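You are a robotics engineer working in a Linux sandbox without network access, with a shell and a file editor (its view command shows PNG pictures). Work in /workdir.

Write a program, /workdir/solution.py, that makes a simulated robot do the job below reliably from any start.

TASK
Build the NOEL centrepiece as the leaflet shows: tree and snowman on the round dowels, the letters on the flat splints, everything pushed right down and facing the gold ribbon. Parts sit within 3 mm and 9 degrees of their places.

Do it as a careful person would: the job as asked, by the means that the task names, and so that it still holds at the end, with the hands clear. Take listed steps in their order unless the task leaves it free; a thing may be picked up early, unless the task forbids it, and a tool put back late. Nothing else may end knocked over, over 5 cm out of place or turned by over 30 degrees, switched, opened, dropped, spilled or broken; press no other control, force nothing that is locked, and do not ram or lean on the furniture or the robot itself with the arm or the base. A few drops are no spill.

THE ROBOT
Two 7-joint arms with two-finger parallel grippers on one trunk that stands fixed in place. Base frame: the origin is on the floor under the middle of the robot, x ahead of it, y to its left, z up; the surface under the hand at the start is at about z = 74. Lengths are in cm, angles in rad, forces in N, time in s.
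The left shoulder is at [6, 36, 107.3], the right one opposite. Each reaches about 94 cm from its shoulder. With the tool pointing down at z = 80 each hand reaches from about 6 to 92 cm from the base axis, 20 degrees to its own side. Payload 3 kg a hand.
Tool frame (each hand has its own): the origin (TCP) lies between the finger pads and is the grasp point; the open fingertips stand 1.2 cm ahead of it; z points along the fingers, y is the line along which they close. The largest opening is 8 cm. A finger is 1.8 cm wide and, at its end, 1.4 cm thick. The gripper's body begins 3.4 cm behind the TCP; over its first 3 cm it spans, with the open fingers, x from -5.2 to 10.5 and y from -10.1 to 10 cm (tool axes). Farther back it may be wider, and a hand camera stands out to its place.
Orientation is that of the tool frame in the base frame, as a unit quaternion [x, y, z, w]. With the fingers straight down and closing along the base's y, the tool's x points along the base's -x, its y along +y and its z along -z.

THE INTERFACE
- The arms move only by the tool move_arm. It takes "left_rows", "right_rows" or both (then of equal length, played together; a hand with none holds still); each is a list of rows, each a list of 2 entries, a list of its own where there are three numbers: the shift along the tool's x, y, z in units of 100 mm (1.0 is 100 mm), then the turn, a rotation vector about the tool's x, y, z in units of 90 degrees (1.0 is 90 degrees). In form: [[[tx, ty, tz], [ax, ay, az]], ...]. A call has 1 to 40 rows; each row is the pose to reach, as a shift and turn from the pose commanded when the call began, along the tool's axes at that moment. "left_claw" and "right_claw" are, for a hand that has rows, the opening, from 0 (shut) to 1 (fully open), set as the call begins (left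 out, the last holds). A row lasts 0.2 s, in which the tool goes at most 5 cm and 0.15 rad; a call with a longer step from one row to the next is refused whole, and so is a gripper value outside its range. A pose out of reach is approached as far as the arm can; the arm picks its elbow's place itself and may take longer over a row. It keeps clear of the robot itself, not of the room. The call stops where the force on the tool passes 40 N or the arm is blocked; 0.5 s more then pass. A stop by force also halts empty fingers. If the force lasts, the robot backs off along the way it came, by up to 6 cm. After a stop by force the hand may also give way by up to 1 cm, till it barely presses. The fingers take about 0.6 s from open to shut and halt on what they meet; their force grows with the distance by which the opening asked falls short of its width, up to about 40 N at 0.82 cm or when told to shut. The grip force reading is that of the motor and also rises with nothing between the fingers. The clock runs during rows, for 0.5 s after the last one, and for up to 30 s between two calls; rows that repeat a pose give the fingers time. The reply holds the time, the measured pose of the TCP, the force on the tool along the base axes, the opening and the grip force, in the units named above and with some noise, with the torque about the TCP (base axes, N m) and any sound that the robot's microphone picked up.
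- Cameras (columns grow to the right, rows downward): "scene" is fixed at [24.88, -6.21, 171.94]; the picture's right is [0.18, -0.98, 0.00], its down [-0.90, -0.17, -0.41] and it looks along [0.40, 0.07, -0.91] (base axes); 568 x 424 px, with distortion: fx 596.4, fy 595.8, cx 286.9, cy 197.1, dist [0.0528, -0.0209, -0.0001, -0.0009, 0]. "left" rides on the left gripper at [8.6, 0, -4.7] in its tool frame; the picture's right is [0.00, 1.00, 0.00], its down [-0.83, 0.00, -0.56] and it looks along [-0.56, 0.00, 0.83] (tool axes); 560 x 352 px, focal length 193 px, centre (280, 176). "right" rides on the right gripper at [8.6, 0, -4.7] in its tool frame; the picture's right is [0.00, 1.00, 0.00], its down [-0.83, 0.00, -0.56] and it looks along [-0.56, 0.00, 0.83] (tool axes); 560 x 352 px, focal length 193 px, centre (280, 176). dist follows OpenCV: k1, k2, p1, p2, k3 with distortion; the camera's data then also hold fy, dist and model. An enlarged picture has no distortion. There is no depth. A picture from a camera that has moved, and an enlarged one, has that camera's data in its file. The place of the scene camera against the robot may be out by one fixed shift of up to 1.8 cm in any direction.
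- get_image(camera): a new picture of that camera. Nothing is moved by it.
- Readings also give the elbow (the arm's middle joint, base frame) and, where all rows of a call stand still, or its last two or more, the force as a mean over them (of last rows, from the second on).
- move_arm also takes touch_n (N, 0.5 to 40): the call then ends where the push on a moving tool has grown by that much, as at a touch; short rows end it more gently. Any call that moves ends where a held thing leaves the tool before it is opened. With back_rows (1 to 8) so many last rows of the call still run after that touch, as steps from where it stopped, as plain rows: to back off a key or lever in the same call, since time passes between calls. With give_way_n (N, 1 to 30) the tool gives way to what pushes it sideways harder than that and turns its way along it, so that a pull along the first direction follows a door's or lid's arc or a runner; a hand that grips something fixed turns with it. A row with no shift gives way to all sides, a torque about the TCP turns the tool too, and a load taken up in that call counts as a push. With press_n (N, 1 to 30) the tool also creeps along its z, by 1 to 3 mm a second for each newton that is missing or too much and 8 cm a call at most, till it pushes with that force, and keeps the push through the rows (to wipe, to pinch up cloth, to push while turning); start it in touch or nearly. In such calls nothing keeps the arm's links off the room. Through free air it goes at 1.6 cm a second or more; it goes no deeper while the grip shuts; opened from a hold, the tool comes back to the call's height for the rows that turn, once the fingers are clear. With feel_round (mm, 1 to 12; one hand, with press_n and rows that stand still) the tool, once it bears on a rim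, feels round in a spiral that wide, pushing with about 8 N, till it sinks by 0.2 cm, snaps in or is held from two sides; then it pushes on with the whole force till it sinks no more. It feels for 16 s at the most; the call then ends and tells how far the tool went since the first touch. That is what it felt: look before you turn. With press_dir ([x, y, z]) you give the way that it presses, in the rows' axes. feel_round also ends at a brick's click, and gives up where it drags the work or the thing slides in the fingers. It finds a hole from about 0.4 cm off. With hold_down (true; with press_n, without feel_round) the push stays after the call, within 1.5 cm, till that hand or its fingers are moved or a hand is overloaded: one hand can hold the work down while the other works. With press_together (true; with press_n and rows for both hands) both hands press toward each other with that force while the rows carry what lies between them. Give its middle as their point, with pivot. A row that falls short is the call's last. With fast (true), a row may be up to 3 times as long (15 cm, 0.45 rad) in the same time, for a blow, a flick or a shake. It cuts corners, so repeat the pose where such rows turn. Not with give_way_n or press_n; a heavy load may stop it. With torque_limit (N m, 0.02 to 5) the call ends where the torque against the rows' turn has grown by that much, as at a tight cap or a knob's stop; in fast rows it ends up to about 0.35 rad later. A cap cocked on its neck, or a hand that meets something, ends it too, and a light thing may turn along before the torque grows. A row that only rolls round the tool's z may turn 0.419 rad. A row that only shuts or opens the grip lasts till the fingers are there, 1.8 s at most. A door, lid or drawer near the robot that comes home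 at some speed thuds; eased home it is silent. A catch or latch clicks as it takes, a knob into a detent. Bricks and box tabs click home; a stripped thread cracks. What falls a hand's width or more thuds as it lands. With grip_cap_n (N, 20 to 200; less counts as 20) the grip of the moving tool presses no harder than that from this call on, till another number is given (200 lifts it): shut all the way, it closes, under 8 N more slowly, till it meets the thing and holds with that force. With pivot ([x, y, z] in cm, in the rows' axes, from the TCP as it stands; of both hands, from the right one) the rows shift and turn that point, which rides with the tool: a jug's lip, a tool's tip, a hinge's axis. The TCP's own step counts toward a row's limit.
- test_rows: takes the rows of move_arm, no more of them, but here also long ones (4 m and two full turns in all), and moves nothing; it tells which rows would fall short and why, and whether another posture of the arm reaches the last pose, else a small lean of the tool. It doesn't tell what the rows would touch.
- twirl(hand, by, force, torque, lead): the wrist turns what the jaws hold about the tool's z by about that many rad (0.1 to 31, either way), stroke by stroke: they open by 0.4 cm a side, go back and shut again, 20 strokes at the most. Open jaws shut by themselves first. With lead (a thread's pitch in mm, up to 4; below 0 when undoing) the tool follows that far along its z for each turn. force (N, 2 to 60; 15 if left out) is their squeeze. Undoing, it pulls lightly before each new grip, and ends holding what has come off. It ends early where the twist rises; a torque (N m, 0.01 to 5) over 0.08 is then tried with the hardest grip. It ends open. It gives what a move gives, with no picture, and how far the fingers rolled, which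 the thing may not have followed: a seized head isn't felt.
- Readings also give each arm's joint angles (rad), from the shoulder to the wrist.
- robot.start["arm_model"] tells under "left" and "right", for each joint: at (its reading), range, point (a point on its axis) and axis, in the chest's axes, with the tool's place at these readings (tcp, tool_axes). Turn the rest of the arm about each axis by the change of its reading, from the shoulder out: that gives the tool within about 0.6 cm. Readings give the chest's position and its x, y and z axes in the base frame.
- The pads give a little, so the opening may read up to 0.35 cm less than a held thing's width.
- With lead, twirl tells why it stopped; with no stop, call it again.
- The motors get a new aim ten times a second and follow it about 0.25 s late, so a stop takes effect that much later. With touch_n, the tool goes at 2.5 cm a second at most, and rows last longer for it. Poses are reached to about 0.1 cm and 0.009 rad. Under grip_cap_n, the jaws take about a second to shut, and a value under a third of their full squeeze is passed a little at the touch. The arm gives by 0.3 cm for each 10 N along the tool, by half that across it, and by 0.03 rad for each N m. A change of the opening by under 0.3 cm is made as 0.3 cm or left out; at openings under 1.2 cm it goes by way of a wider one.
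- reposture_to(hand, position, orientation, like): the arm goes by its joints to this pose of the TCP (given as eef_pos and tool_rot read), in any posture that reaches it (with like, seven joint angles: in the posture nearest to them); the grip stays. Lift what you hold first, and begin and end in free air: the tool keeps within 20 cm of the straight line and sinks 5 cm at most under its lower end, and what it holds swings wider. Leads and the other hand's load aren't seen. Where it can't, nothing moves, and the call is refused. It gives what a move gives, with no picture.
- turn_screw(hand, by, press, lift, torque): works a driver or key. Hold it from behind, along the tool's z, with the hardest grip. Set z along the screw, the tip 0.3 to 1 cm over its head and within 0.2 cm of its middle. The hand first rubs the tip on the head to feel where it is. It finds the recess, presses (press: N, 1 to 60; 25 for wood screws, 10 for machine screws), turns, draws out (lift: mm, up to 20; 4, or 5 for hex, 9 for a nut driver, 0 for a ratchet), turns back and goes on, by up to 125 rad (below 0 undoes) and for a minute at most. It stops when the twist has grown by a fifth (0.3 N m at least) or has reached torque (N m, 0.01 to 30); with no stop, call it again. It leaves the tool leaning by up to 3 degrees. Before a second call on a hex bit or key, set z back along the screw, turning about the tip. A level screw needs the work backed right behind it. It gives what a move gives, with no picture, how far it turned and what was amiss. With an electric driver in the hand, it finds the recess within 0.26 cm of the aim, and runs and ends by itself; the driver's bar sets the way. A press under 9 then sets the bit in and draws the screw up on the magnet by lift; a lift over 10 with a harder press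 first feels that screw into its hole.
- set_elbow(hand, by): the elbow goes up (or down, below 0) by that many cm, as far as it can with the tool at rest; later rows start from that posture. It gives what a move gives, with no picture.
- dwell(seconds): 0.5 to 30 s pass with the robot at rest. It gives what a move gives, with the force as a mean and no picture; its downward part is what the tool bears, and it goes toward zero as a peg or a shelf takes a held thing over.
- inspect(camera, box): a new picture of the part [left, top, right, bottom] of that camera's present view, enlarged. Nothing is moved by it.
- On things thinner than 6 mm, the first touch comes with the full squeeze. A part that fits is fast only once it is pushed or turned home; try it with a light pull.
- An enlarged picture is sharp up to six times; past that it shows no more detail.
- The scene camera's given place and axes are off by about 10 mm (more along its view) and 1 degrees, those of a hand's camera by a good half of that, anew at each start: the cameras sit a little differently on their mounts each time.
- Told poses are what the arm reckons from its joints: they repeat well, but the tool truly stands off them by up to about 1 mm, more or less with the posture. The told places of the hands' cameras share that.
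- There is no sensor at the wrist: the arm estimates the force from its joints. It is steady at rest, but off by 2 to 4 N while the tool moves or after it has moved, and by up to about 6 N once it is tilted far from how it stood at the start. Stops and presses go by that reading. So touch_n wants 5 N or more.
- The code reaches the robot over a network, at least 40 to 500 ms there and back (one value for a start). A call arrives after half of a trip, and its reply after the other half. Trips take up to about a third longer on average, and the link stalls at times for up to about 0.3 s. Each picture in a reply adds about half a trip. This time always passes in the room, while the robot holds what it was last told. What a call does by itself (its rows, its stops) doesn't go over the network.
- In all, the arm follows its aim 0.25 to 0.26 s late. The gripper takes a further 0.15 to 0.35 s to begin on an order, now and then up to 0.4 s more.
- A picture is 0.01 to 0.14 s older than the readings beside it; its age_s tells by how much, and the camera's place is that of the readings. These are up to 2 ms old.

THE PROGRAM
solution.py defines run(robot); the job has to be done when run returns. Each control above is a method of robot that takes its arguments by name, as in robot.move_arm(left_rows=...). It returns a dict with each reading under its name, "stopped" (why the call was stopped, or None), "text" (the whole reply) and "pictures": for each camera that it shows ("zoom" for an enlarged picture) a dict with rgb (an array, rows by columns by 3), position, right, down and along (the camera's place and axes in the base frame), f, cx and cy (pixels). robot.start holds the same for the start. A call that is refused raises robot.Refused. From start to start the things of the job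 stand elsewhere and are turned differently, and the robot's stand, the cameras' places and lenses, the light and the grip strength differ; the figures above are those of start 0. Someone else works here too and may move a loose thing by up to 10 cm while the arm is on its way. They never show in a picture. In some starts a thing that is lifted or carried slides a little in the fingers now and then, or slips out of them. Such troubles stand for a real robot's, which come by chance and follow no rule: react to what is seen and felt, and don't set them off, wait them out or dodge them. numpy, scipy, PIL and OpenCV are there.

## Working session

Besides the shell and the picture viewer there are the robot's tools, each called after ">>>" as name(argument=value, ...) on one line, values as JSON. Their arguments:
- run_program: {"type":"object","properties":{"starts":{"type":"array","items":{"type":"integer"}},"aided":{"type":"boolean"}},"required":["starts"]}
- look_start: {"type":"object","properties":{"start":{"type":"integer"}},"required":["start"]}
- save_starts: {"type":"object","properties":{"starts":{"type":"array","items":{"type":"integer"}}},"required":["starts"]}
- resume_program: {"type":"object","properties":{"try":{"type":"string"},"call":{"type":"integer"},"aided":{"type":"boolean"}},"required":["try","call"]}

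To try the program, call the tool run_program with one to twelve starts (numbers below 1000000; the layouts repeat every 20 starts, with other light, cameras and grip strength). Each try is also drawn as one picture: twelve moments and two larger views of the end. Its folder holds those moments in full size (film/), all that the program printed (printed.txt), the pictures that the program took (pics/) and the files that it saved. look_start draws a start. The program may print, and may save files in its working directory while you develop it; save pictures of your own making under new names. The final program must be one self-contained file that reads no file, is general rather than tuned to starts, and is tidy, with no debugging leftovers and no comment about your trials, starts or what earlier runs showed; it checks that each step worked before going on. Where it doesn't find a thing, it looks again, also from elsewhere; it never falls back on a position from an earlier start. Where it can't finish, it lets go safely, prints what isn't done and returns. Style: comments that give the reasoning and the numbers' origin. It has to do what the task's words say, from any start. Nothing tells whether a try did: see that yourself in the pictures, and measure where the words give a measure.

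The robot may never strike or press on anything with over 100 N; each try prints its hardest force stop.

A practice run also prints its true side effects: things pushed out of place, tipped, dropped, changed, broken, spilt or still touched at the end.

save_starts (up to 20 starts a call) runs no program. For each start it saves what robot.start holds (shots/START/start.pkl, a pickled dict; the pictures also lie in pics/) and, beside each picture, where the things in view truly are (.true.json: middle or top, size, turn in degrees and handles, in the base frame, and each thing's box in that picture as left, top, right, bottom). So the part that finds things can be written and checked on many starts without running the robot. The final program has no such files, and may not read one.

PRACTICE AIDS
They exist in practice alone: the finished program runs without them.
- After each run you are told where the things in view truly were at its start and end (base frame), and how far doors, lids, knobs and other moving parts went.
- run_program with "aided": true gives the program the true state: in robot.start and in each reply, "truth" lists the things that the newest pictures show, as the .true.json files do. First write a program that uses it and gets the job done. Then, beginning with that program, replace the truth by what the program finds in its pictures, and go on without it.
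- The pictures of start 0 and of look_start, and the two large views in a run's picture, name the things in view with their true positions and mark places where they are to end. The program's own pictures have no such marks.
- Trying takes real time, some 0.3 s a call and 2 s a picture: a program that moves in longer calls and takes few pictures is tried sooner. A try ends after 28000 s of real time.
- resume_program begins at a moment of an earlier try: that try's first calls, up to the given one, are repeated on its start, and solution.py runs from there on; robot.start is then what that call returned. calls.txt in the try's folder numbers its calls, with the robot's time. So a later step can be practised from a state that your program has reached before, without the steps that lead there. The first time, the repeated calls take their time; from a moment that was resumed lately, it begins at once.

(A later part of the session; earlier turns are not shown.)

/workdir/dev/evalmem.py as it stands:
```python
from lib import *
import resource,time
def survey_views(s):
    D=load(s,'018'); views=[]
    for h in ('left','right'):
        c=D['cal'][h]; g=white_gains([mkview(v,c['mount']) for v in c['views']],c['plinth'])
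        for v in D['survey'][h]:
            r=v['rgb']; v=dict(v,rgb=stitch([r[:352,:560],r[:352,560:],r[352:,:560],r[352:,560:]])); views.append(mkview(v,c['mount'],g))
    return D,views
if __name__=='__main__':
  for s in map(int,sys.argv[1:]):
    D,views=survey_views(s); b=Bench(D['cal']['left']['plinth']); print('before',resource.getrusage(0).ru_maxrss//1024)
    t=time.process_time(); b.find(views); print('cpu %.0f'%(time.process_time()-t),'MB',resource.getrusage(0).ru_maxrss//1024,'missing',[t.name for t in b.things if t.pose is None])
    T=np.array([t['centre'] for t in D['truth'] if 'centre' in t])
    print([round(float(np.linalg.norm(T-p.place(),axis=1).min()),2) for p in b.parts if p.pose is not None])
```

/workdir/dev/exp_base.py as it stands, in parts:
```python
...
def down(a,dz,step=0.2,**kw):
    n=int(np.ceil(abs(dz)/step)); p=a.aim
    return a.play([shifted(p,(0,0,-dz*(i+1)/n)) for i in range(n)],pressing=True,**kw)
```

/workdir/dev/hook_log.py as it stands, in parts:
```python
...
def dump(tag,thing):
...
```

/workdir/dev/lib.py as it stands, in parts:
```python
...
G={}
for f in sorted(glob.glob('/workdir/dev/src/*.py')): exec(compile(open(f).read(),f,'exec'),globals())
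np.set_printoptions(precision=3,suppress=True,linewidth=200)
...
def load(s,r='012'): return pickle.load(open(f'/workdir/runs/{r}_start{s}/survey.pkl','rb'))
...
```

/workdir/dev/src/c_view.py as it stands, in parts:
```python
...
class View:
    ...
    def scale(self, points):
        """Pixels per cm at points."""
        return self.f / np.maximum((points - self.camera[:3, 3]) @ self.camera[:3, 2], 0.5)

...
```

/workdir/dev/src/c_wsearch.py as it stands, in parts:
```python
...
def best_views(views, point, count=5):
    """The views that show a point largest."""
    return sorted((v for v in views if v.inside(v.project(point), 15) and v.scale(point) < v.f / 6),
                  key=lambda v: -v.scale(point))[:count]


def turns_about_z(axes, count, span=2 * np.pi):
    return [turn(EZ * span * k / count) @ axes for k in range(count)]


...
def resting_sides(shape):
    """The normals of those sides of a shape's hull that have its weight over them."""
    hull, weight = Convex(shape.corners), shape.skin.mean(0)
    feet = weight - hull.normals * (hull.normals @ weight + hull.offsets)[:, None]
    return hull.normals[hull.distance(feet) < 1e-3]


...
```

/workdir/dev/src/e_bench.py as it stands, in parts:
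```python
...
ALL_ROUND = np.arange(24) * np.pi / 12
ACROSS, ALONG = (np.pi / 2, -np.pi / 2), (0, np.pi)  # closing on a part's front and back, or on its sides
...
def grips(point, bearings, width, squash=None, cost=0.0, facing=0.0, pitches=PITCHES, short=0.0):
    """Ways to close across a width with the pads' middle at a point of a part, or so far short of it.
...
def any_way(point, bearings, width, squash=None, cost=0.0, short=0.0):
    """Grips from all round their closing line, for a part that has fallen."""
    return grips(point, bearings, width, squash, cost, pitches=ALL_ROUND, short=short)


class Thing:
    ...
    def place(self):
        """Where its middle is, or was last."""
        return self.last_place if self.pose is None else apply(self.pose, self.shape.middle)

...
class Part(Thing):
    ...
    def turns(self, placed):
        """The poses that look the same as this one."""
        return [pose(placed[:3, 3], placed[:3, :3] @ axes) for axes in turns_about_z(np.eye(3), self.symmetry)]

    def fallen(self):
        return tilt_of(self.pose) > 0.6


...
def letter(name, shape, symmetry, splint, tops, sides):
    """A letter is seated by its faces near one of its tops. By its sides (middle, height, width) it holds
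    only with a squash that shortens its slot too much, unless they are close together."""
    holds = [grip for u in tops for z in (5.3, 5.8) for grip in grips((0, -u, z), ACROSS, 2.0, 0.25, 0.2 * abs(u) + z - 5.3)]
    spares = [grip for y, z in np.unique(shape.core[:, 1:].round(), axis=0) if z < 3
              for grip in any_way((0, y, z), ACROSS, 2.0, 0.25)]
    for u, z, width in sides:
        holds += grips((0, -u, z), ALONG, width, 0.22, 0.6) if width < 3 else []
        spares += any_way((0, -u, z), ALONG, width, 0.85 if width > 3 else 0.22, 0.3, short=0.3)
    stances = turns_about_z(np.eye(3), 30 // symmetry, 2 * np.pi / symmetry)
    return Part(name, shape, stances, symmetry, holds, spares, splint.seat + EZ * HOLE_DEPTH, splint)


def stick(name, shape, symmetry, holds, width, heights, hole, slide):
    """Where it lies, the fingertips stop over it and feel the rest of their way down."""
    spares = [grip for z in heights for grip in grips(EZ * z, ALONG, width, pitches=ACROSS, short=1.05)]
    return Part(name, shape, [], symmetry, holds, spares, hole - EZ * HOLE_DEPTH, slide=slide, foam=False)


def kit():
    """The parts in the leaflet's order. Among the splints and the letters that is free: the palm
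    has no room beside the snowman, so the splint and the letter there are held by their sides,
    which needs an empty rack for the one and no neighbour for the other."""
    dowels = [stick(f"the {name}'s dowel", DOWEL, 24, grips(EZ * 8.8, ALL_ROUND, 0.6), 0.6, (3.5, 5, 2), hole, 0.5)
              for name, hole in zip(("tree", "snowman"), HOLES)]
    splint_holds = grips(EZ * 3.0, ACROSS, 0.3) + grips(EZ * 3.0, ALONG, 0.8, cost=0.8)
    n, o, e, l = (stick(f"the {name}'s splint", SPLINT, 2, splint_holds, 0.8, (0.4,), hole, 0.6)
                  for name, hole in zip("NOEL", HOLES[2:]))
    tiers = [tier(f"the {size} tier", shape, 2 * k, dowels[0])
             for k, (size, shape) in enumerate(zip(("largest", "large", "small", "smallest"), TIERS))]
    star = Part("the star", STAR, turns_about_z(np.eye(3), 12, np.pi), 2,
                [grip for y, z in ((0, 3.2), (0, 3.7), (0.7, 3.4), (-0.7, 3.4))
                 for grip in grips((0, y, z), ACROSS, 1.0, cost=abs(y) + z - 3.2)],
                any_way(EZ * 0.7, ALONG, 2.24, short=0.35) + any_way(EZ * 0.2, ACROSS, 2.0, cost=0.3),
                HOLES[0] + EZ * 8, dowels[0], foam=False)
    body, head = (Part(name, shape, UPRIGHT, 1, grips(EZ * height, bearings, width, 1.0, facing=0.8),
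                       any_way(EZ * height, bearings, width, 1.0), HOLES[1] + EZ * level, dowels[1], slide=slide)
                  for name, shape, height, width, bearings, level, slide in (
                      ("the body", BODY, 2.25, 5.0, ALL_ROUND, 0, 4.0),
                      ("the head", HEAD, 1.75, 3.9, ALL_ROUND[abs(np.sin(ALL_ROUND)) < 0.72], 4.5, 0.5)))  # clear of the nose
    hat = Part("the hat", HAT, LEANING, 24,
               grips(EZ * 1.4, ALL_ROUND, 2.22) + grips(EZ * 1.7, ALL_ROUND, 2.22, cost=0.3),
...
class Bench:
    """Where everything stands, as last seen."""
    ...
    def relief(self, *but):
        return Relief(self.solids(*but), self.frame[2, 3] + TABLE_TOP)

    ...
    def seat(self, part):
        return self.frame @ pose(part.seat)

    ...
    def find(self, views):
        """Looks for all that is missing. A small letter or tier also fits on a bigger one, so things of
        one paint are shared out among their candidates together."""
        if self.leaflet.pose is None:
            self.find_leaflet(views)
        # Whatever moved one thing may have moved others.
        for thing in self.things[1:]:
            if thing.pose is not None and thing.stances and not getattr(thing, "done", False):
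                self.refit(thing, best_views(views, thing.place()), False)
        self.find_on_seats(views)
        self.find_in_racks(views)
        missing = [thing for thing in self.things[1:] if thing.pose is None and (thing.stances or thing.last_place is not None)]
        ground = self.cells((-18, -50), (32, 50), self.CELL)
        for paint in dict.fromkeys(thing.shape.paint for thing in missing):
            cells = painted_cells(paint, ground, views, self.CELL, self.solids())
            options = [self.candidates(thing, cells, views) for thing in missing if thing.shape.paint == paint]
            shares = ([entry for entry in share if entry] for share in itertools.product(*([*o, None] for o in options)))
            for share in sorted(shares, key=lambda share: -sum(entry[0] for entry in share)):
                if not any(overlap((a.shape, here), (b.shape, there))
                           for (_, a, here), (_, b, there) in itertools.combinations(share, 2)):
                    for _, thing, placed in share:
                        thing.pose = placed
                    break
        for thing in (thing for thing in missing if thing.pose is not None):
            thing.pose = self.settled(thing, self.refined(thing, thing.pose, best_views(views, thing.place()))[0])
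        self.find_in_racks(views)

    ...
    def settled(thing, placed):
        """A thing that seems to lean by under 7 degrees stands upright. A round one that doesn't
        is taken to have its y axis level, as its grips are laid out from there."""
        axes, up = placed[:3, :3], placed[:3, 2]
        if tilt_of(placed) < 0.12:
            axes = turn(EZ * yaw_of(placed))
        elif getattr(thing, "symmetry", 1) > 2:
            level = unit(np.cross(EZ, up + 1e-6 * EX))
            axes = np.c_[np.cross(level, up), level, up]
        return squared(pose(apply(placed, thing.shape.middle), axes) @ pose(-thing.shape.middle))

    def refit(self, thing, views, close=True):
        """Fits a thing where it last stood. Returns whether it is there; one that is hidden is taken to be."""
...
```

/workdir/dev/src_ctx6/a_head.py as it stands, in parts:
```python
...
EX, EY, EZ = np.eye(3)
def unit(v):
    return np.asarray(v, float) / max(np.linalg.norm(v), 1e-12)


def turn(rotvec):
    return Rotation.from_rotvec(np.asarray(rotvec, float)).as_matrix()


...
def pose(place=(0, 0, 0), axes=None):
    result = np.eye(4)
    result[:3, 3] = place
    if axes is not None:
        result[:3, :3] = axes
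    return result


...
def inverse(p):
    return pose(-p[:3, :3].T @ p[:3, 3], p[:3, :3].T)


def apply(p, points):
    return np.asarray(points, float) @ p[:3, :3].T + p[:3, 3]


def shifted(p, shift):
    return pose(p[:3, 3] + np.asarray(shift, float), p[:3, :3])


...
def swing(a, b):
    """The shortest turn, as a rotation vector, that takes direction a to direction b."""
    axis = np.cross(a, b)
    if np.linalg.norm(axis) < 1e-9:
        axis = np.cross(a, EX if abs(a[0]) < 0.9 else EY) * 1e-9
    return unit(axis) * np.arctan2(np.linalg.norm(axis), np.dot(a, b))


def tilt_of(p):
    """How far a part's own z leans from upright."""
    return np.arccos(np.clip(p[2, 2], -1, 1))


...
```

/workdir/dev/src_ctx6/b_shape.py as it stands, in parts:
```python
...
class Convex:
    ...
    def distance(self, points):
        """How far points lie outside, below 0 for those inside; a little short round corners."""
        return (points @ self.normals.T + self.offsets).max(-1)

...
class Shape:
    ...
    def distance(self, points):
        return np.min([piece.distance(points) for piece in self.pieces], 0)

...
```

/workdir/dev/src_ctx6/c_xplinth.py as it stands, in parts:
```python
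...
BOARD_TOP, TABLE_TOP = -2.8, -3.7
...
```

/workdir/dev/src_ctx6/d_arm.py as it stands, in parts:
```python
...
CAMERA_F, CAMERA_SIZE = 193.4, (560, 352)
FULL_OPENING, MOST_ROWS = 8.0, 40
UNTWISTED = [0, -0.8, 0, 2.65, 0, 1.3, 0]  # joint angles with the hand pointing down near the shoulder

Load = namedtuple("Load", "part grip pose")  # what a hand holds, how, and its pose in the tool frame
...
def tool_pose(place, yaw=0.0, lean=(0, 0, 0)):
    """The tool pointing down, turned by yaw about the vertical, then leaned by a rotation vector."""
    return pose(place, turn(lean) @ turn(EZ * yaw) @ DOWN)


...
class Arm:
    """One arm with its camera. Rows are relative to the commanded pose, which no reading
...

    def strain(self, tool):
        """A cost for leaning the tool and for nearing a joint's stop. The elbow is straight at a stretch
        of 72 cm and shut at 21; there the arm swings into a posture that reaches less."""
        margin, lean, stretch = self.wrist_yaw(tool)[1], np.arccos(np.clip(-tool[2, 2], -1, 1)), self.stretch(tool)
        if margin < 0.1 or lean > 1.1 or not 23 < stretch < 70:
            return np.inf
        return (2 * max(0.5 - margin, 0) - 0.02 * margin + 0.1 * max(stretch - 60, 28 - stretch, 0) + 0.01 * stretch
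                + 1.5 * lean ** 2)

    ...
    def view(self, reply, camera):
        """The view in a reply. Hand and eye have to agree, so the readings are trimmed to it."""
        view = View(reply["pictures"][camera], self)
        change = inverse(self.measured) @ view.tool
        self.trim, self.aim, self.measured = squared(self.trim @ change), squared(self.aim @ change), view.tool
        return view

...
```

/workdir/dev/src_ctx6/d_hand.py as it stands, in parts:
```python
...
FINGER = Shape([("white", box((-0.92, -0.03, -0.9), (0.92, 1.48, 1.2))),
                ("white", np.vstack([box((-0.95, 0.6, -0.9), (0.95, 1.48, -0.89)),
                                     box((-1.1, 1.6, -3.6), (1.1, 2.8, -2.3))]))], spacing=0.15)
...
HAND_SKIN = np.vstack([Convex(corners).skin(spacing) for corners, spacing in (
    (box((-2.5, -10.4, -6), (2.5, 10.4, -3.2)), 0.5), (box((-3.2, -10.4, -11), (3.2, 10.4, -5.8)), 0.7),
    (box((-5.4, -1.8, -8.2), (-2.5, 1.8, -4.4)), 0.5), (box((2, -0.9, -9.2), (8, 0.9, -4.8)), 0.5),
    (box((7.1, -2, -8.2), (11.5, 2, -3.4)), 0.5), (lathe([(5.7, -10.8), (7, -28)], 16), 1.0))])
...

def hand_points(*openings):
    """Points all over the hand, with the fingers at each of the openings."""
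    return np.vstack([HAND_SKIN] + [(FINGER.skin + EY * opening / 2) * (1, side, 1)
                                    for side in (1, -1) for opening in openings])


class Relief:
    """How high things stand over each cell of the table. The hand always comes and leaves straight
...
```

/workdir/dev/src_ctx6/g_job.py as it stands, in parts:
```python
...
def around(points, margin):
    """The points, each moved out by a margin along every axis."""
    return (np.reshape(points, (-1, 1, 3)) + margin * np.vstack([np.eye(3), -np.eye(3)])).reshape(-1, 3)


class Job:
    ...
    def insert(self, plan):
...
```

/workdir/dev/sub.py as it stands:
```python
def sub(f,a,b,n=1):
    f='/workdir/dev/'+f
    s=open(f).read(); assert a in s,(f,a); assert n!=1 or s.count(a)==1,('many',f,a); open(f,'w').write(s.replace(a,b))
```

```bash
cd /workdir/dev; cat > src/f_plan.py <<'E'
# ---------------------------------------------------------------- choosing a grip

# Start and goal are the part's poses. The hand opens to `opening`, and lets go `rise` over the goal.
# A plan whose goal is its start only takes the part up, to pass it to the other hand.
Plan = namedtuple("Plan", "cost arm part grip opening start goal rise")
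TOUCH, GAP = 0.25, 0.18  # the hand keeps at least this far from things: sideways, and over them
LET_GO = 0.3  # how far each finger opens past a part to let it go
MEETING = (48, 0, 105)  # between the shoulders, and half a palm's length over the finished tree


def crowding(relief, points):
    """A cost for coming close to things."""
    return sum(cost for berth, cost in ((0.5, 1.0), (0.75, 0.4), (1.25, 0.2)) if relief.rise(points, berth) > 0)


def trail(points, step):
    """Points of a hand, with where they are as it comes or leaves along its fingers."""
    return np.vstack([points - EZ * step * k for k in range(3)])


def by_cost(plans):
    return sorted((plan for plan in plans if plan.cost < np.inf), key=lambda plan: plan.cost)


class Planner:
    """Weighs the ways to take one part from one pose to another."""

    def __init__(self, bench, arms, part, *without):
        self.bench, self.arms, self.part = bench, arms, part
        self.around = bench.relief(part, *without)
        self.hands, self.releases, self.seatings = {}, {}, {}

    def hand(self, tool, *openings):
        if openings not in self.hands:
            self.hands[openings] = hand_points(*openings)
        return apply(tool, self.hands[openings])

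    def grasps(self, start, grips):
        """A plan to take the part up from a pose, for each arm and each of the grips that has room."""
        itself, found = Relief([(self.part.shape, start)], 0), []
        for grip in grips:
            tool, options = start @ grip.tool, []
            for room, cost in ((0.7, 0), (0.4, 0.5)) if -tool[2, 2] > np.cos(STEEPEST) else ():
                opening = min(grip.width + 2 * room, FULL_OPENING)
                points, closed = self.hand(tool, opening), self.hand(tool, grip.width)
                if max(self.around.rise(points, TOUCH), self.around.rise(closed, 0), itself.rise(points, 0)) < -GAP:
                    options.append((grip.cost + cost + crowding(self.around, points), opening))
            if options:
                cost, opening = min(options)
                found += [Plan(cost + arm.strain(tool), arm, self.part, grip, opening, start, start, 0) for arm in self.arms]
        return by_cost(found)

    def release(self, arm, tool, grip, slide):
        """The cost of letting go with the tool at a pose, and how far it has to stay above that."""
        key = (np.round(tool, 2) + 0.0).tobytes(), grip.width, slide
        if key not in self.releases:
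            points = self.hand(tool, grip.width, grip.width + 2 * LET_GO)
            rise = max(self.around.rise(points, TOUCH) + GAP, 0)
            cost = 0.1 * rise + crowding(self.around, points + EZ * (rise + GAP)) if rise <= slide else np.inf
            self.releases[key] = {other: (cost + other.strain(shifted(tool, EZ * rise)), rise) for other in self.arms}
        return self.releases[key][arm]

    def plans(self, grasps, goals, slide=0.0):
        """The ways from any of the grasps to any of the goals, the best first."""
        found = []
        for plan, goal in itertools.product(grasps, goals):
            if -(goal @ plan.grip.tool)[2, 2] > np.cos(STEEPEST):
                cost, rise = self.release(plan.arm, goal @ plan.grip.tool, plan.grip, slide)
                found.append(plan._replace(cost=plan.cost + cost, goal=goal, rise=rise))
        return by_cost(found)

    def seating(self, grasps):
        return self.plans(grasps, self.part.turns(self.bench.seat(self.part)), self.part.slide)

    def to_seat(self, start):
        return self.seating(self.grasps(start, self.part.grips))

    def free_spots(self, count=4):
        """Points on the board with the most room round them, near ones first, 5 cm apart or more."""
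        bench = self.bench
        cells = apply(bench.frame, np.mgrid[-8:15:1.0, -34:35:1.0, BOARD_TOP:0:9].reshape(3, -1).T)
        vacant = np.uint8(self.around.grown[0] < cells[0, 2] + 0.1)
        room = cv2.distanceTransform(vacant, cv2.DIST_L2, 5)[tuple(self.around.cells(cells).T)] * Relief.CELL
        merit = np.minimum(room, 7) - 0.1 * np.linalg.norm(cells - self.part.place(), axis=1)
        spots = []
        for k in np.argsort(-merit):
            if room[k] > 4 and len(spots) < count and all(np.linalg.norm(cells[k] - spot) >= 5 for spot in spots):
                spots.append(cells[k])
        return spots

    def stood_on(self, spot):
        """The part standing on a spot, in eight turns."""
        return [pose(spot - axes @ (self.part.shape.middle * (1, 1, 0)), axes) for axes in turns_about_z(np.eye(3), 8)]

    # ------------------------------------------------------------ from hand to hand

    def takers(self, giver, grip, held):
        """Plans by which the other hand can take the part out of a grip and seat it, the best first."""
        part, taker = self.part, next(arm for arm in self.arms if arm is not giver)
        if taker not in self.seatings:
            plans = self.seating([Plan(g.cost, taker, part, g, g.width + 1.2, None, None, 0) for g in part.grips])
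            self.seatings[taker] = by_cost({id(plan.grip): plan for plan in reversed(plans)}.values())
        fingers = KDTree(trail(finger_points(grip.shut or grip.width, grip.width + 2 * LET_GO), 1.5))
        body = KDTree(trail(HAND_SKIN, 3))
        for plan in self.seatings[taker]:
            tool = held @ plan.grip.tool
            if tool[2, 2] < 0.2:  # the hands come from sides that are about a right angle apart, or more
                tips = apply(tool, trail(finger_points(plan.opening, plan.grip.shut or plan.grip.width), 1.5))
                # Each tool stands 1 mm off its reading, and 0.01 rad, which tells at the palms' ends.
                if not any(np.isfinite(tree.query(points, distance_upper_bound=berth)[0]).any() for tree, points, berth in (
                        (fingers, tips, 0.25), (body, tips, 0.5), (fingers, apply(tool, HAND_SKIN), 0.5),
                        (body, apply(tool, trail(HAND_SKIN, 3)), 0.6))):
                    if part.shape.distance(apply(plan.grip.tool, trail(hand_points(plan.opening), 1.5))).min() > 0.15:
                        yield plan

    def meetings(self, giver, grip, held):
        """(cost, the giver's tool pose, the taker's plan) for the ways to meet, the easiest first.
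        Each hand points towards the other, so that the arms don't cross."""
        found = []
        for plan in itertools.islice(self.takers(giver, grip, held), 8):
            for lean, bearing, yaw in itertools.product(np.arange(0.3, 1.6, 0.21), (0, 0.4), ALL_ROUND):
                mine = tool_pose(MEETING, yaw, turn(EZ * bearing * giver.side) @ EX * -lean * giver.side)
                theirs = mine @ held @ plan.grip.tool
                if theirs[1, 2] * giver.side > 0.25 and theirs[0, 2] > -0.2:
                    cost = giver.strain(mine, 1.6, 0.9) + plan.arm.strain(theirs, 1.6, 0.9)
                    found += [(plan.cost + 0.3 * cost, mine, plan)] * bool(cost < np.inf)
        return sorted(found, key=lambda entry: entry[0])

    def relays(self):
        """Plans to take a fallen part up so that the other hand can get at it, the best first."""
        part = self.part
        starts = [part.pose] * part.fallen()
        if starts and not part.stances:  # a stick's ends are alike
            starts.append(part.pose @ pose(EZ * part.height, turn(EY * np.pi)))
        for plan in by_cost(plan for start in starts for plan in self.grasps(start, part.spares))[:40]:
            if self.meetings(plan.arm, plan.grip, inverse(plan.grip.tool)):
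                yield plan
E
python3 - <<'E'
import sys; sys.path.insert(0,'/workdir/dev')
from sub import sub
sub('src/d_arm.py','''    def strain(self, tool):
        """A cost for leaning''','''    def strain(self, tool, steepest=STEEPEST, leeway=0.5):
        """A cost for leaning''')
sub('src/d_arm.py','lean > 1.1 or','lean > steepest or')
sub('src/d_arm.py','(2 * max(0.5 - margin, 0)','(2 * max(leeway - margin, 0)')
sub('src/d_arm.py','''FULL_OPENING, MOST_ROWS = 8.0, 40
''','''FULL_OPENING, MOST_ROWS = 8.0, 40
STEEPEST = 1.1  # leaning further at the table, the hand would bring the forearm down among the things
''')
sub('src/d_hand.py','''def hand_points(*openings):
    """Points all over the hand, with the fingers at each of the openings."""
    return np.vstack([HAND_SKIN] + [(FINGER.skin + EY * opening / 2) * (1, side, 1)
                                    for side in (1, -1) for opening in openings])
''','''def finger_points(*openings):
    """Points all over the fingers, at each of the openings."""
    return np.vstack([(FINGER.skin + EY * opening / 2) * (1, side, 1) for side in (1, -1) for opening in openings])


def hand_points(*openings):
    return np.vstack([HAND_SKIN, finger_points(*openings)])
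''')
sub('src/e_bench.py','''        # Whatever moved one thing may have moved others.
        for thing in self.things[1:]:
            if thing.pose is not None and thing.stances and not getattr(thing, "done", False):
                self.refit(thing, best_views(views, thing.place()), False)
''','''        # Whatever moved one thing may have moved others. Past 35 cm a view is out by more than they may have.
        for thing in self.things[1:]:
            if thing.pose is not None and thing.stances and not getattr(thing, "done", False):
                near = [view for view in best_views(views, thing.place()) if view.scale(thing.place()) > view.f / 35]
                self.refit(thing, near * (len(near) > 1), False)
''')
E
cat evalplan.py | head -40; python3 -c "
from lib import *
print(len(HAND_SKIN),len(FINGER.skin))
for p in kit(): print(p.name,len(p.grips),len(p.spares))"
```

```text
import sys,time; sys.path.insert(0,'/workdir/dev')
from evalsearch import *
import os
class R:
    start={n+k:v for n in('left','right') for k,v in (('_tool_rot',[0,1,0,0]),('_eef_pos',[50,0,100]),('_contact_force',[0,0,0]),('_gripper_width',8),('_grasp_force',0),('_joint angles',[0]*7))}
arms=[]; arms+=[Arm(R,'left',arms),Arm(R,'right',arms)]
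def bench_of(s):
    D,views=survey_views(s); b=Bench(D['cal']['left']['plinth']); f=f'/tmp/bench{s}.pkl'
    if os.path.exists(f):
        for t,p in zip(b.things,pickle.load(open(f,'rb'))): t.pose=p
    else:
        t0=time.time(); b.find(views); print('find %.1f'%(time.time()-t0),'missing',[t.name for t in b.things if t.pose is None])
        pickle.dump([t.pose for t in b.things],open(f,'wb'))
    return b
def say(p):
    g=p.grip.tool; y,l=yaw_and_lean(p.goal@g)
    return f"{p.part.name[4:]:16s} {p.arm.name[0]} cost {p.cost:.2f} w {p.grip.width:.1f} open {p.opening:.1f} at {(g[:3,3]+.3*g[:3,2]).round(1)} put yaw {np.degrees(y):.0f} lean {np.degrees(l[:2]).round()} rise {p.rise:.2f}"
if __name__=='__main__':
  for s in map(int,sys.argv[1:]):
    b=bench_of(s); print('start',s)
    for part in b.parts:
        t0=time.time(); P=Planner(b,arms,part).to_seat(part.pose)
        print(say(P[0]) if P else part.name+' NONE',len(P),'%.1fs'%(time.time()-t0))
        part.pose=b.seat(part)
7907 846
the tree's dowel 264 12
the snowman's dowel 264 12
the largest tier 528 576
the large tier 528 576
the small tier 528 576
the smallest tier 528 576
the star 88 96
the body 264 576
the head 154 336
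the hat 528 1152
the O's splint 44 4
the N's splint 44 4
the E's splint 44 4
the L's splint 44 4
the N 88 288
the L 88 432
the O 132 480
the E 132 384
```

```bash
cd /workdir/dev; cat > evalrelay.py <<'E'
from lib import *
import time,os
from evalmem import survey_views
class R:
    start={n+k:v for n in('left','right') for k,v in (('_tool_rot',[0,1,0,0]),('_eef_pos',[50,0,100]),('_contact_force',[0,0,0]),('_gripper_width',8),('_grasp_force',0),('_joint angles',[0]*7))}
arms=[]; arms+=[Arm(R,'left',arms),Arm(R,'right',arms)]
def bench_of(s):
    f=f'/tmp/bench_{s}.pkl'
    if not os.path.exists(f):
        D,views=survey_views(s); b=Bench(D['cal']['left']['plinth']); b.find(views)
        print('missing',[t.name for t in b.things if t.pose is None])
        pickle.dump((b.frame,[t.pose for t in b.things]),open(f,'wb'))
    fr,ps=pickle.load(open(f,'rb')); b=Bench(fr)
    for t,p in zip(b.things,ps): t.pose=p
    return b
def say(p):
    g=p.grip.tool
    return f"{p.arm.name[0]} c {p.cost:.1f} w {p.grip.width:.1f} at {(g[:3,3]+.3*g[:3,2]).round(1)}"
def lean(t): return round(np.degrees(np.arccos(-t[2,2])))
if __name__=='__main__':
    b=bench_of(int(sys.argv[1])); rng=np.random.default_rng(int(sys.argv[1])); only=sys.argv[2:]
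    for k,part in enumerate(b.parts):
        if not only or str(k) in only:
          sh=part.shape
          downs=list(resting_sides(sh)) if not part.ball else [EX,EY,-EX,EZ,unit((1,0,1)),unit((0,1,1)),unit((1,1,-1))]
          kept=[]
          for d in downs:
            if d[2]<-0.9 or any(ax@d@o>0.95 for o in kept for ax in turns_about_z(np.eye(3),part.symmetry)): continue
            kept.append(d)
            spot=Planner(b,arms,part).free_spots()[0]
            ax=turn(EZ*rng.uniform(0,6.28))@turn(swing(d,-EZ)); m=ax@sh.middle
            part.pose=b.settled(part,pose(spot-(*m[:2],(sh.corners@ax[2]).min()),ax))
            t0=time.process_time(); P=Planner(b,arms,part); D=P.to_seat(part.pose); t1=time.process_time()
            r=next(P.relays(),None); t2=time.process_time()
            s=''
            if r:
                c,mine,tp=P.meetings(r.arm,r.grip,inverse(r.grip.tool))[0]
                s=f"RELAY {say(r)} lean {lean(r.start@r.grip.tool)} -> {say(tp)} meet {c:.1f} leans {lean(mine)},{lean(mine@inverse(r.grip.tool)@tp.grip.tool)} seat {lean(tp.goal@tp.grip.tool)}"
            print(f"{part.name[4:]:15s} down {d.round(1)}",f"DIRECT {D[0].cost:.1f}" if D else '-',s or 'NO RELAY','%.0f+%.0fs'%(t1-t0,t2-t1),flush=True)
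        part.pose=b.seat(part); part.done=True
E
(timeout 570 python3 evalrelay.py 3 0 2 3 5 6 7 8 9 > /tmp/r1.txt 2>&1 &); timeout 570 python3 evalrelay.py 1 10 13 14 15 16 17; cat /tmp/r1.txt
```

```text
missing []
missing []
Traceback (most recent call last):
  File "/workdir/dev/evalrelay.py", line 34, in <module>
    r=next(P.relays(),None); t2=time.process_time()
  File "/workdir/dev/src/f_plan.py", line 132, in relays
    starts = [part.pose] * part.fallen()
             ~~~~~~~~~~~~^~~~~~~~~~~~~~~
TypeError: can't multiply sequence by non-int of type 'numpy.bool'Traceback (most recent call last):
  File "/workdir/dev/evalrelay.py", line 34, in <module>
    r=next(P.relays(),None); t2=time.process_time()
  File "/workdir/dev/src/f_plan.py", line 132, in relays
    starts = [part.pose] * part.fallen()
             ~~~~~~~~~~~~^~~~~~~~~~~~~~~
TypeError: can't multiply sequence by non-int of type 'numpy.bool'
```

```bash
cd /workdir/dev; python3 - <<'E'
from sub import sub
sub('src/f_plan.py','starts = [part.pose] * part.fallen()','starts = [part.pose] if part.fallen() else []')
sub('src/f_plan.py','''                    cost = giver.strain(mine, 1.6, 0.9) + plan.arm.strain(theirs, 1.6, 0.9)
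                    found += [(plan.cost + 0.3 * cost, mine, plan)] * bool(cost < np.inf)
        return sorted(found, key=lambda entry: entry[0])''','''                    strain = giver.strain(mine, 1.6, 0.9) + plan.arm.strain(theirs, 1.6, 0.9)
                    found.append((plan.cost + 0.3 * strain, mine, plan))
        return sorted((entry for entry in found if entry[0] < np.inf), key=lambda entry: entry[0])''')
E
(timeout 570 python3 evalrelay.py 3 0 2 3 5 6 7 8 9 > /tmp/r1.txt 2>&1 &); timeout 570 python3 evalrelay.py 1 10 13 14 15 16 17; cat /tmp/r1.txt
```

```text
O's splint      down [-1. -0. -0.] - RELAY l c 0.3 w 0.8 at [ 1.  -0.   0.4] lean 0 -> r c 1.4 w 0.8 at [0. 0. 3.] meet 2.2 leans 41,49 seat 0 0+1s
O's splint      down [ 0. -1.  0.] - NO RELAY 0+0s
O's splint      down [0. 0. 1.] - NO RELAY 0+0s
L's splint      down [-1. -0. -0.] - RELAY l c 0.2 w 0.8 at [-1.   0.   0.4] lean 0 -> r c 1.4 w 0.8 at [0. 0. 3.] meet 2.5 leans 53,61 seat 24 0+0s
L's splint      down [ 0. -1.  0.] - NO RELAY 0+0s
L's splint      down [0. 0. 1.] - NO RELAY 0+0s
N               down [-1.  0. -0.] - RELAY r c 0.9 w 5.1 at [ 0.3 -1.8  1.4] lean 15 -> l c 0.9 w 2.0 at [0.  0.  5.3] meet 1.9 leans 53,51 seat 24 0+0s
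N               down [-0. -1.  0.] DIRECT 4.0 RELAY r c 0.6 w 2.0 at [ 0. -2.  2.] lean 30 -> l c 0.9 w 2.0 at [0.  0.  5.3] meet 2.2 leans 53,43 seat 24 0+0s
N               down [0. 0. 1.] - RELAY r c 0.3 w 2.0 at [ 0. -4.  2.] lean 0 -> l c 0.9 w 2.0 at [0.  0.  5.3] meet 3.3 leans 89,88 seat 24 0+1s
N               down [-0.  1. -0.] - RELAY r c 0.3 w 2.0 at [ 0. -4.  2.] lean 0 -> l c 0.9 w 2.0 at [0.  0.  5.3] meet 2.0 leans 53,61 seat 24 0+0s
N               down [1. 0. 0.] - RELAY r c 0.6 w 5.1 at [-0.3 -1.8  1.5] lean 0 -> l c 1.6 w 2.0 at [0.  0.  5.3] meet 2.5 leans 41,50 seat 48 0+0s
L               down [-1.  0. -0.] - RELAY r c 0.7 w 1.6 at [0.3 1.4 2.6] lean 0 -> l c 1.2 w 1.6 at [0.  1.4 5.2] meet 2.7 leans 53,74 seat 24 0+0s
L               down [-0.  -0.9  0.5] - RELAY r c 0.3 w 2.0 at [0. 0. 0.] lean 1 -> l c 1.0 w 1.6 at [0.  1.4 5.2] meet 2.2 leans 65,54 seat 12 0+1s
L               down [ 0. -0.  1.] - RELAY r c 0.3 w 2.0 at [ 0. -2.  0.] lean 0 -> l c 1.2 w 1.6 at [0.  1.4 5.2] meet 3.1 leans 77,79 seat 24 0+1s
L               down [-0.  1. -0.] - RELAY r c 0.4 w 2.0 at [ 0. -2.  1.] lean 0 -> l c 1.0 w 1.6 at [0.  1.4 5.2] meet 1.8 leans 41,50 seat 12 0+1s
L               down [1. 0. 0.] - RELAY r c 0.7 w 4.4 at [-0.3  0.   0.8] lean 0 -> l c 2.9 w 2.0 at [0.  1.4 5.8] meet 3.7 leans 41,49 seat 48 0+0s
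O               down [-1.  0. -0.] - RELAY l c 1.0 w 5.1 at [ 0.3 -0.   2.2] lean 0 -> r c 0.6 w 2.0 at [ 0.  -0.8  5.3] meet 1.4 leans 41,49 seat 12 0+1s
O               down [ 0. -1. -0.] - RELAY r c 0.3 w 2.0 at [0. 1. 2.] lean 0 -> l c 0.6 w 2.0 at [0.  0.8 5.3] meet 1.4 leans 41,49 seat 0 0+1s
O               down [0. 0. 1.] - RELAY r c 0.3 w 2.0 at [ 0. -1.  0.] lean 0 -> l c 0.6 w 2.0 at [0.  0.  5.3] meet 2.5 leans 77,79 seat 24 0+1s
E               down [-1.  0. -0.] - RELAY l c 0.9 w 4.5 at [ 0.3 -0.   0.8] lean 0 -> r c 0.6 w 2.0 at [0.  0.  5.3] meet 1.4 leans 41,50 seat 12 0+0s
E               down [-0. -1.  0.] - RELAY r c 0.4 w 2.0 at [0. 0. 0.] lean 15 -> l c 1.8 w 2.0 at [0.  1.4 5.8] meet 4.0 leans 65,73 seat 12 0+0s
E               down [0. 0. 1.] - RELAY r c 0.3 w 2.0 at [ 0. -2.  0.] lean 15 -> l c 0.8 w 2.0 at [0.  1.4 5.3] meet 2.8 leans 77,88 seat 0 0+1s
E               down [-0.  1. -0.] - RELAY l c 0.5 w 2.0 at [ 0. -2.  0.] lean 0 -> r c 0.6 w 2.0 at [0.  0.  5.3] meet 2.0 leans 53,49 seat 12 0+1s
E               down [1. 0. 0.] - RELAY l c 1.0 w 4.5 at [-0.3  0.   0.7] lean 15 -> r c 0.6 w 2.0 at [0.  0.  5.3] meet 1.6 leans 53,51 seat 12 0+1s
tree's dowel    down [-1.  -0.2 -0. ] - RELAY l c 0.5 w 0.6 at [1. 0. 2.] lean 0 -> r c 0.8 w 0.6 at [0.  0.  8.8] meet 2.1 leans 53,59 seat 24 0+1s
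tree's dowel    down [-0. -0.  1.] - NO RELAY 0+0s
largest tier    down [-0.  0.  1.] - RELAY l c 0.5 w 5.6 at [0.  0.  0.1] lean 0 -> r c 1.3 w 5.6 at [0.  0.  1.2] meet 3.6 leans 89,88 seat 12 0+2s
large tier      down [-0.7 -0.1  0.7] - RELAY l c 0.5 w 4.6 at [0.  0.  0.1] lean 3 -> r c 1.1 w 4.6 at [0.  0.  1.2] meet 2.5 leans 65,65 seat 12 0+2s
/workdir/dev/evalrelay.py:19: RuntimeWarning: invalid value encountered in arccos
  def lean(t): return round(np.degrees(np.arccos(-t[2,2])))
Traceback (most recent call last):
  File "/workdir/dev/evalrelay.py", line 38, in <module>
    s=f"RELAY {say(r)} lean {lean(r.start@r.grip.tool)} -> {say(tp)} meet {c:.1f} leans {lean(mine)},{lean(mine@inverse(r.grip.tool)@tp.grip.tool)} seat {lean(tp.goal@tp.grip.tool)}"
                             ~~~~^^^^^^^^^^^^^^^^^^^^^
  File "/workdir/dev/evalrelay.py", line 19, in lean
    def lean(t): return round(np.degrees(np.arccos(-t[2,2])))
                        ~~~~~^^^^^^^^^^^^^^^^^^^^^^^^^^^^^^^^
ValueError: cannot convert float NaN to integer
```

```bash
cd /workdir/dev; python3 - <<'E'
from sub import sub
sub('src/e_bench.py','''    spares = [grip for y, z in np.unique(shape.core[:, 1:].round(), axis=0) if z < 3
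              for grip in any_way((0, y, z), ACROSS, 2.0, 0.25)]
''','''    inside = shape.core[np.unique(shape.core[:, 1:].round(), axis=0, return_index=True)[1]]
    spares = [grip for _, y, z in inside if z < 3 for grip in any_way((0, y, z), ACROSS, 2.0, 0.25)]
''')
sub('src/e_bench.py','''def stick(name, shape, symmetry, holds, width, heights, hole, slide):
    """Where it lies, the fingertips stop over it and feel the rest of their way down."""
    spares = [grip for z in heights for grip in grips(EZ * z, ALONG, width, pitches=ACROSS, short=1.05)]
''','''def stick(name, shape, symmetry, holds, heights, hole, slide):
    """Where it lies, the fingertips stop over it and feel the rest of their way down."""
    spares = [grip for z in heights for bearings, width in zip((ACROSS, ALONG), np.ptp(shape.corners, axis=0))
              for grip in grips(EZ * z, bearings, width, pitches=ACROSS, short=1.05)]
''')
sub('src/e_bench.py','ALL_ROUND, 0.6), 0.6, (3.5, 5, 2), hole, 0.5)','ALL_ROUND, 0.6), (3.5, 5, 2), hole, 0.5)')
sub('src/e_bench.py','splint_holds, 0.8, (0.4,), hole','splint_holds, (0.4,), hole')
sub('src/e_bench.py','''        axes, up = placed[:3, :3], placed[:3, 2]
        if tilt_of(placed) < 0.12:
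''','''        if not thing.stances and placed[2, 2] < 0:
            placed = thing.end_for_end(placed)
        axes, up = placed[:3, :3], placed[:3, 2]
        if tilt_of(placed) < 0.12:
''')
sub('src/e_bench.py','''    def fallen(self):
''','''    def end_for_end(self, placed):
        """A stick looks the same that way round, too."""
        return placed @ pose(EZ * self.height, turn(EY * np.pi))

    def fallen(self):
''')
sub('src/f_plan.py','''        starts = [part.pose] if part.fallen() else []
        if starts and not part.stances:  # a stick's ends are alike
            starts.append(part.pose @ pose(EZ * part.height, turn(EY * np.pi)))
        for plan in by_cost(plan for start in starts for plan in self.grasps(start, part.spares))[:40]:
''','''        starts = [part.pose] if part.stances else [part.pose, part.end_for_end(part.pose)]
        for plan in by_cost(plan for start in starts if part.fallen() for plan in self.grasps(start, part.spares))[:40]:
''')
sub('evalrelay.py','np.arccos(-t[2,2])','np.arccos(np.clip(-t[2,2],-1,1))')
E
(timeout 570 python3 evalrelay.py 3 3 4 5 6 7  > /tmp/r1.txt 2>&1 &); timeout 570 python3 evalrelay.py 1 8 9 10 15 17; sleep 10; cat /tmp/r1.txt
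```

```text
head            down [1. 0. 0.] - NO RELAY 0+2s
head            down [0. 1. 0.] - NO RELAY 0+0s
head            down [-1. -0. -0.] DIRECT 3.0 NO RELAY 0+3s
head            down [0. 0. 1.] - RELAY r c 0.4 w 3.9 at [0.  0.  1.8] lean 0 -> l c 0.8 w 3.9 at [0.  0.  1.8] meet 2.7 leans 77,79 seat 24 0+2s
head            down [0.7 0.  0.7] - NO RELAY 0+4s
head            down [0.  0.7 0.7] - NO RELAY 0+0s
head            down [ 0.6  0.6 -0.6] DIRECT 1.6 NO RELAY 0+1s
hat             down [-0.9 -0.1  0.3] - NO RELAY 0+0s
hat             down [-0.  0.  1.] - RELAY l c 0.5 w 3.4 at [ 0.   0.  -0.3] lean 0 -> r c 0.6 w 2.2 at [0.  0.  1.4] meet 3.0 leans 89,91 seat 0 0+3s
O's splint      down [-1. -0. -0.] - RELAY l c 0.3 w 0.8 at [-1.   0.   0.4] lean 0 -> r c 1.4 w 0.8 at [0. 0. 3.] meet 2.2 leans 41,49 seat 0 0+1s
O's splint      down [ 0. -1.  0.] - RELAY l c 0.3 w 0.3 at [-0.   1.   0.4] lean 0 -> r c 0.7 w 0.3 at [0. 0. 3.] meet 1.6 leans 53,49 seat 12 0+0s
O's splint      down [0. 0. 1.] DIRECT 0.9 NO RELAY 0+0s
L               down [-1.  0. -0.] - RELAY r c 1.3 w 1.6 at [0.3 1.4 2.7] lean 15 -> l c 2.0 w 1.6 at [0.  1.4 5.2] meet 3.6 leans 65,72 seat 48 0+1s
L               down [-0.  -0.9  0.5] - RELAY r c 0.3 w 2.0 at [0.  1.8 1.6] lean 1 -> l c 2.9 w 2.0 at [0.  1.4 5.8] meet 5.3 leans 89,88 seat 48 0+1s
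L               down [ 0. -0.  1.] - RELAY r c 0.3 w 2.0 at [0.  1.8 1.6] lean 0 -> l c 1.2 w 1.6 at [0.  1.4 5.2] meet 3.1 leans 77,79 seat 24 0+1s
L               down [-0.  1. -0.] - RELAY l c 0.5 w 2.0 at [ 0.  -1.5  0.4] lean 0 -> r c 1.0 w 1.6 at [0.  1.4 5.2] meet 1.7 leans 41,49 seat 12 0+1s
L               down [1. 0. 0.] - NO RELAY 0+0s
E               down [-1.  0. -0.] - RELAY l c 0.9 w 4.5 at [ 0.3 -0.   0.7] lean 15 -> r c 0.6 w 2.0 at [0.  0.  5.3] meet 1.6 leans 53,51 seat 12 0+0s
E               down [-0. -1.  0.] - RELAY l c 0.7 w 2.0 at [ 0.  -0.1  0.4] lean 15 -> r c 1.8 w 2.0 at [0.  1.4 5.8] meet 3.3 leans 53,76 seat 12 0+0s
E               down [0. 0. 1.] - RELAY r c 0.4 w 2.0 at [ 0.  -1.5  1.1] lean 15 -> l c 0.8 w 2.0 at [0.  1.4 5.3] meet 2.8 leans 77,88 seat 0 0+1s
E               down [-0.  1. -0.] - RELAY r c 0.5 w 2.0 at [0.  0.1 2.8] lean 15 -> l c 0.6 w 2.0 at [0.  0.  5.3] meet 1.3 leans 41,46 seat 12 0+0s
E               down [1. 0. 0.] - RELAY l c 1.8 w 4.5 at [-0.3  0.   0.8] lean 0 -> r c 0.6 w 2.0 at [0.  0.  5.3] meet 1.4 leans 41,49 seat 12 0+1s
large tier      down [-0.7 -0.1  0.7] - RELAY l c 0.5 w 4.6 at [0.  0.  0.1] lean 3 -> r c 1.1 w 4.6 at [0.  0.  1.2] meet 2.9 leans 65,84 seat 12 0+2s
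large tier      down [-0.  0.  1.] - RELAY l c 0.5 w 4.6 at [0.  0.  0.1] lean 0 -> r c 1.1 w 4.6 at [0.  0.  1.2] meet 3.2 leans 89,79 seat 12 0+2s
small tier      down [-1.  -0.1 -0. ] - NO RELAY 0+3s
small tier      down [-0.7 -0.1  0.7] - RELAY l c 0.5 w 3.6 at [0.  0.  0.1] lean 3 -> r c 0.9 w 3.6 at [0.  0.  1.2] meet 2.3 leans 65,68 seat 12 0+2s
small tier      down [-0.  0.  1.] - RELAY l c 0.4 w 3.6 at [0.  0.  0.1] lean 0 -> r c 1.0 w 3.6 at [0.  0.  1.2] meet 2.9 leans 77,79 seat 24 0+2s
smallest tier   down [-0.9 -0.1  0.5] - RELAY l c 0.4 w 2.6 at [0.  0.  0.1] lean 0 -> r c 1.0 w 2.6 at [0.  0.  1.2] meet 2.2 leans 53,64 seat 24 0+2s
smallest tier   down [-0.  0.  1.] - RELAY l c 0.4 w 2.6 at [0.  0.  0.1] lean 0 -> r c 1.0 w 2.6 at [0.  0.  1.2] meet 2.9 leans 77,79 seat 24 0+2s
star            down [-1.  -0.1  0.1] - NO RELAY 0+0s
star            down [-0.  -1.  -0.2] DIRECT 2.7 NO RELAY 0+0s
star            down [ 0.  -0.6  0.8] - RELAY l c 0.9 w 2.0 at [0.  0.  0.2] lean 6 -> r c 0.9 w 1.0 at [0.  0.  3.2] meet 2.6 leans 65,64 seat 24 0+1s
body            down [1. 0. 0.] - NO RELAY 0+1s
body            down [0. 1. 0.] - NO RELAY 0+2s
body            down [-1. -0. -0.] - NO RELAY 0+3s
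body            down [0. 0. 1.] - RELAY r c 0.7 w 5.0 at [0.  0.  2.2] lean 15 -> l c 1.0 w 5.0 at [0.  0.  2.2] meet 3.3 leans 89,83 seat 0 0+2s
body            down [0.7 0.  0.7] - RELAY r c 1.3 w 5.0 at [0.  0.  2.2] lean 17 -> l c 1.1 w 5.0 at [0.  0.  2.2] meet 3.2 leans 77,87 seat 0 0+2s
body            down [0.  0.7 0.7] - RELAY r c 0.7 w 5.0 at [0.  0.  2.2] lean 15 -> l c 0.9 w 5.0 at [0.  0.  2.2] meet 2.6 leans 77,71 seat 12 0+2s
body            down [ 0.6  0.6 -0.6] DIRECT 2.5 NO RELAY 0+1s
```

```bash
cd /workdir/dev; python3 - <<'E'
from sub import sub
sub('src/f_plan.py','self.grasps(start, part.spares))[:40]:','self.grasps(start, part.spares)):')
sub('src/e_bench.py','''    """Grips from all round their closing line, for a part that has fallen."""
    return grips(point, bearings, width, squash, cost, pitches=ALL_ROUND, short=short)
''','''    """Grips from all round their closing line, for a part that has fallen. Where it lies aslant,
    one finger would reach the ground first, so there are also some with just the fingertips."""
    return [grip for less in (0, 0.4)
            for grip in grips(point, bearings, width, squash, cost + 2 * less, pitches=ALL_ROUND, short=short + less)]
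''')
sub('src/e_bench.py','any_way(EZ * 0.7, ALONG, 2.24, short=0.35)','any_way(EZ * 0.7, np.add.outer(ALONG, (0, 0.1, -0.1)).ravel(), 2.24, short=0.35)')
sub('evalrelay.py',"            print(f\"{part","""            if not r and not D:
                g=P.grasps(part.pose,part.grips+part.spares); L=[p for sp in P.free_spots() for p in P.plans(g,P.stood_on(sp))[:1]]
                s='NO RELAY; grasps %d detour %s'%(len(g),[round(p.cost,1) for p in L])
            print(f\"{part""")
E
(timeout 570 python3 evalrelay.py 3 4 6 7  > /tmp/r1.txt 2>&1 &); timeout 570 python3 evalrelay.py 1 8 9 15; sleep 10; cat /tmp/r1.txt
```

```text
head            down [1. 0. 0.] - NO RELAY; grasps 26 detour [] 0+6s
head            down [0. 1. 0.] - NO RELAY; grasps 0 detour [] 0+0s
head            down [-1. -0. -0.] DIRECT 3.0 NO RELAY 0+7s
head            down [0. 0. 1.] - RELAY r c 0.4 w 3.9 at [0.  0.  1.8] lean 0 -> l c 0.8 w 3.9 at [0.  0.  1.8] meet 2.7 leans 77,79 seat 24 0+2s
head            down [0.7 0.  0.7] - NO RELAY; grasps 48 detour [] 0+12s
head            down [0.  0.7 0.7] - NO RELAY; grasps 0 detour [] 0+0s
head            down [ 0.6  0.6 -0.6] DIRECT 1.6 NO RELAY 0+1s
hat             down [-0.9 -0.1  0.3] - RELAY l c 1.8 w 3.4 at [-0.4 -0.1 -0.4] lean 15 -> r c 0.6 w 2.2 at [0.  0.  1.4] meet 1.5 leans 53,52 seat 0 0+2s
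hat             down [-0.  0.  1.] - RELAY l c 0.5 w 3.4 at [ 0.   0.  -0.3] lean 0 -> r c 0.6 w 2.2 at [0.  0.  1.4] meet 3.0 leans 89,91 seat 0 0+3s
L               down [-1.  0. -0.] - RELAY r c 0.9 w 4.4 at [ 0.3 -0.   0.8] lean 0 -> l c 1.0 w 1.6 at [0.  1.4 5.2] meet 1.9 leans 53,49 seat 12 0+0s
L               down [-0.  -0.9  0.5] - RELAY r c 0.3 w 2.0 at [0.  1.8 1.6] lean 1 -> l c 2.9 w 2.0 at [0.  1.4 5.8] meet 5.3 leans 89,88 seat 48 0+1s
L               down [ 0. -0.  1.] - RELAY r c 0.3 w 2.0 at [0.  1.8 1.6] lean 0 -> l c 1.2 w 1.6 at [0.  1.4 5.2] meet 3.1 leans 77,79 seat 24 0+1s
L               down [-0.  1. -0.] - RELAY r c 0.6 w 2.0 at [ 0.  -1.5  1.1] lean 0 -> l c 1.0 w 1.6 at [0.  1.4 5.2] meet 1.8 leans 41,50 seat 12 0+1s
L               down [1. 0. 0.] - NO RELAY; grasps 9 detour [np.float64(4.2), np.float64(4.2)] 0+0s
small tier      down [-1.  -0.1 -0. ] DIRECT 2.8 RELAY l c 1.8 w 3.6 at [-0.3  0.  -0.1] lean 30 -> r c 1.6 w 3.6 at [0.  0.  1.2] meet 2.8 leans 65,58 seat 48 0+12s
small tier      down [-0.7 -0.1  0.7] - RELAY l c 0.5 w 3.6 at [0.  0.  0.1] lean 3 -> r c 0.9 w 3.6 at [0.  0.  1.2] meet 2.3 leans 65,68 seat 12 0+2s
small tier      down [-0.  0.  1.] - RELAY l c 0.4 w 3.6 at [0.  0.  0.1] lean 0 -> r c 1.0 w 3.6 at [0.  0.  1.2] meet 2.9 leans 77,79 seat 24 0+3s
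star            down [-1.  -0.1  0.1] - RELAY l c 1.1 w 2.2 at [0.3 0.  0.7] lean 7 -> r c 1.2 w 1.0 at [0.  0.  3.2] meet 2.0 leans 41,49 seat 0 0+1s
star            down [-0.  -1.  -0.2] - RELAY l c 1.7 w 2.0 at [-0.   0.4  0.2] lean 14 -> r c 1.0 w 1.0 at [0.  0.  3.2] meet 1.9 leans 53,49 seat 12 0+1s
star            down [ 0.  -0.6  0.8] - RELAY l c 1.2 w 2.0 at [0.  0.  0.2] lean 21 -> r c 0.9 w 1.0 at [0.  0.  3.2] meet 3.2 leans 89,77 seat 24 0+1s
body            down [1. 0. 0.] - NO RELAY; grasps 46 detour [] 0+6s
body            down [0. 1. 0.] - NO RELAY; grasps 26 detour [] 0+5s
body            down [-1. -0. -0.] - NO RELAY; grasps 14 detour [] 0+4s
body            down [0. 0. 1.] - RELAY r c 0.7 w 5.0 at [0.  0.  2.2] lean 15 -> l c 0.9 w 5.0 at [0.  0.  2.2] meet 3.2 leans 77,89 seat 12 0+2s
body            down [0.7 0.  0.7] - RELAY r c 1.2 w 5.0 at [0.  0.  2.2] lean 17 -> l c 1.3 w 5.0 at [0.  0.  2.2] meet 3.0 leans 77,73 seat 0 0+2s
body            down [0.  0.7 0.7] - RELAY r c 1.2 w 5.0 at [0.  0.  2.2] lean 17 -> l c 0.9 w 5.0 at [0.  0.  2.2] meet 3.0 leans 77,87 seat 0 0+2s
body            down [ 0.6  0.6 -0.6] DIRECT 2.3 NO RELAY 0+1s
```

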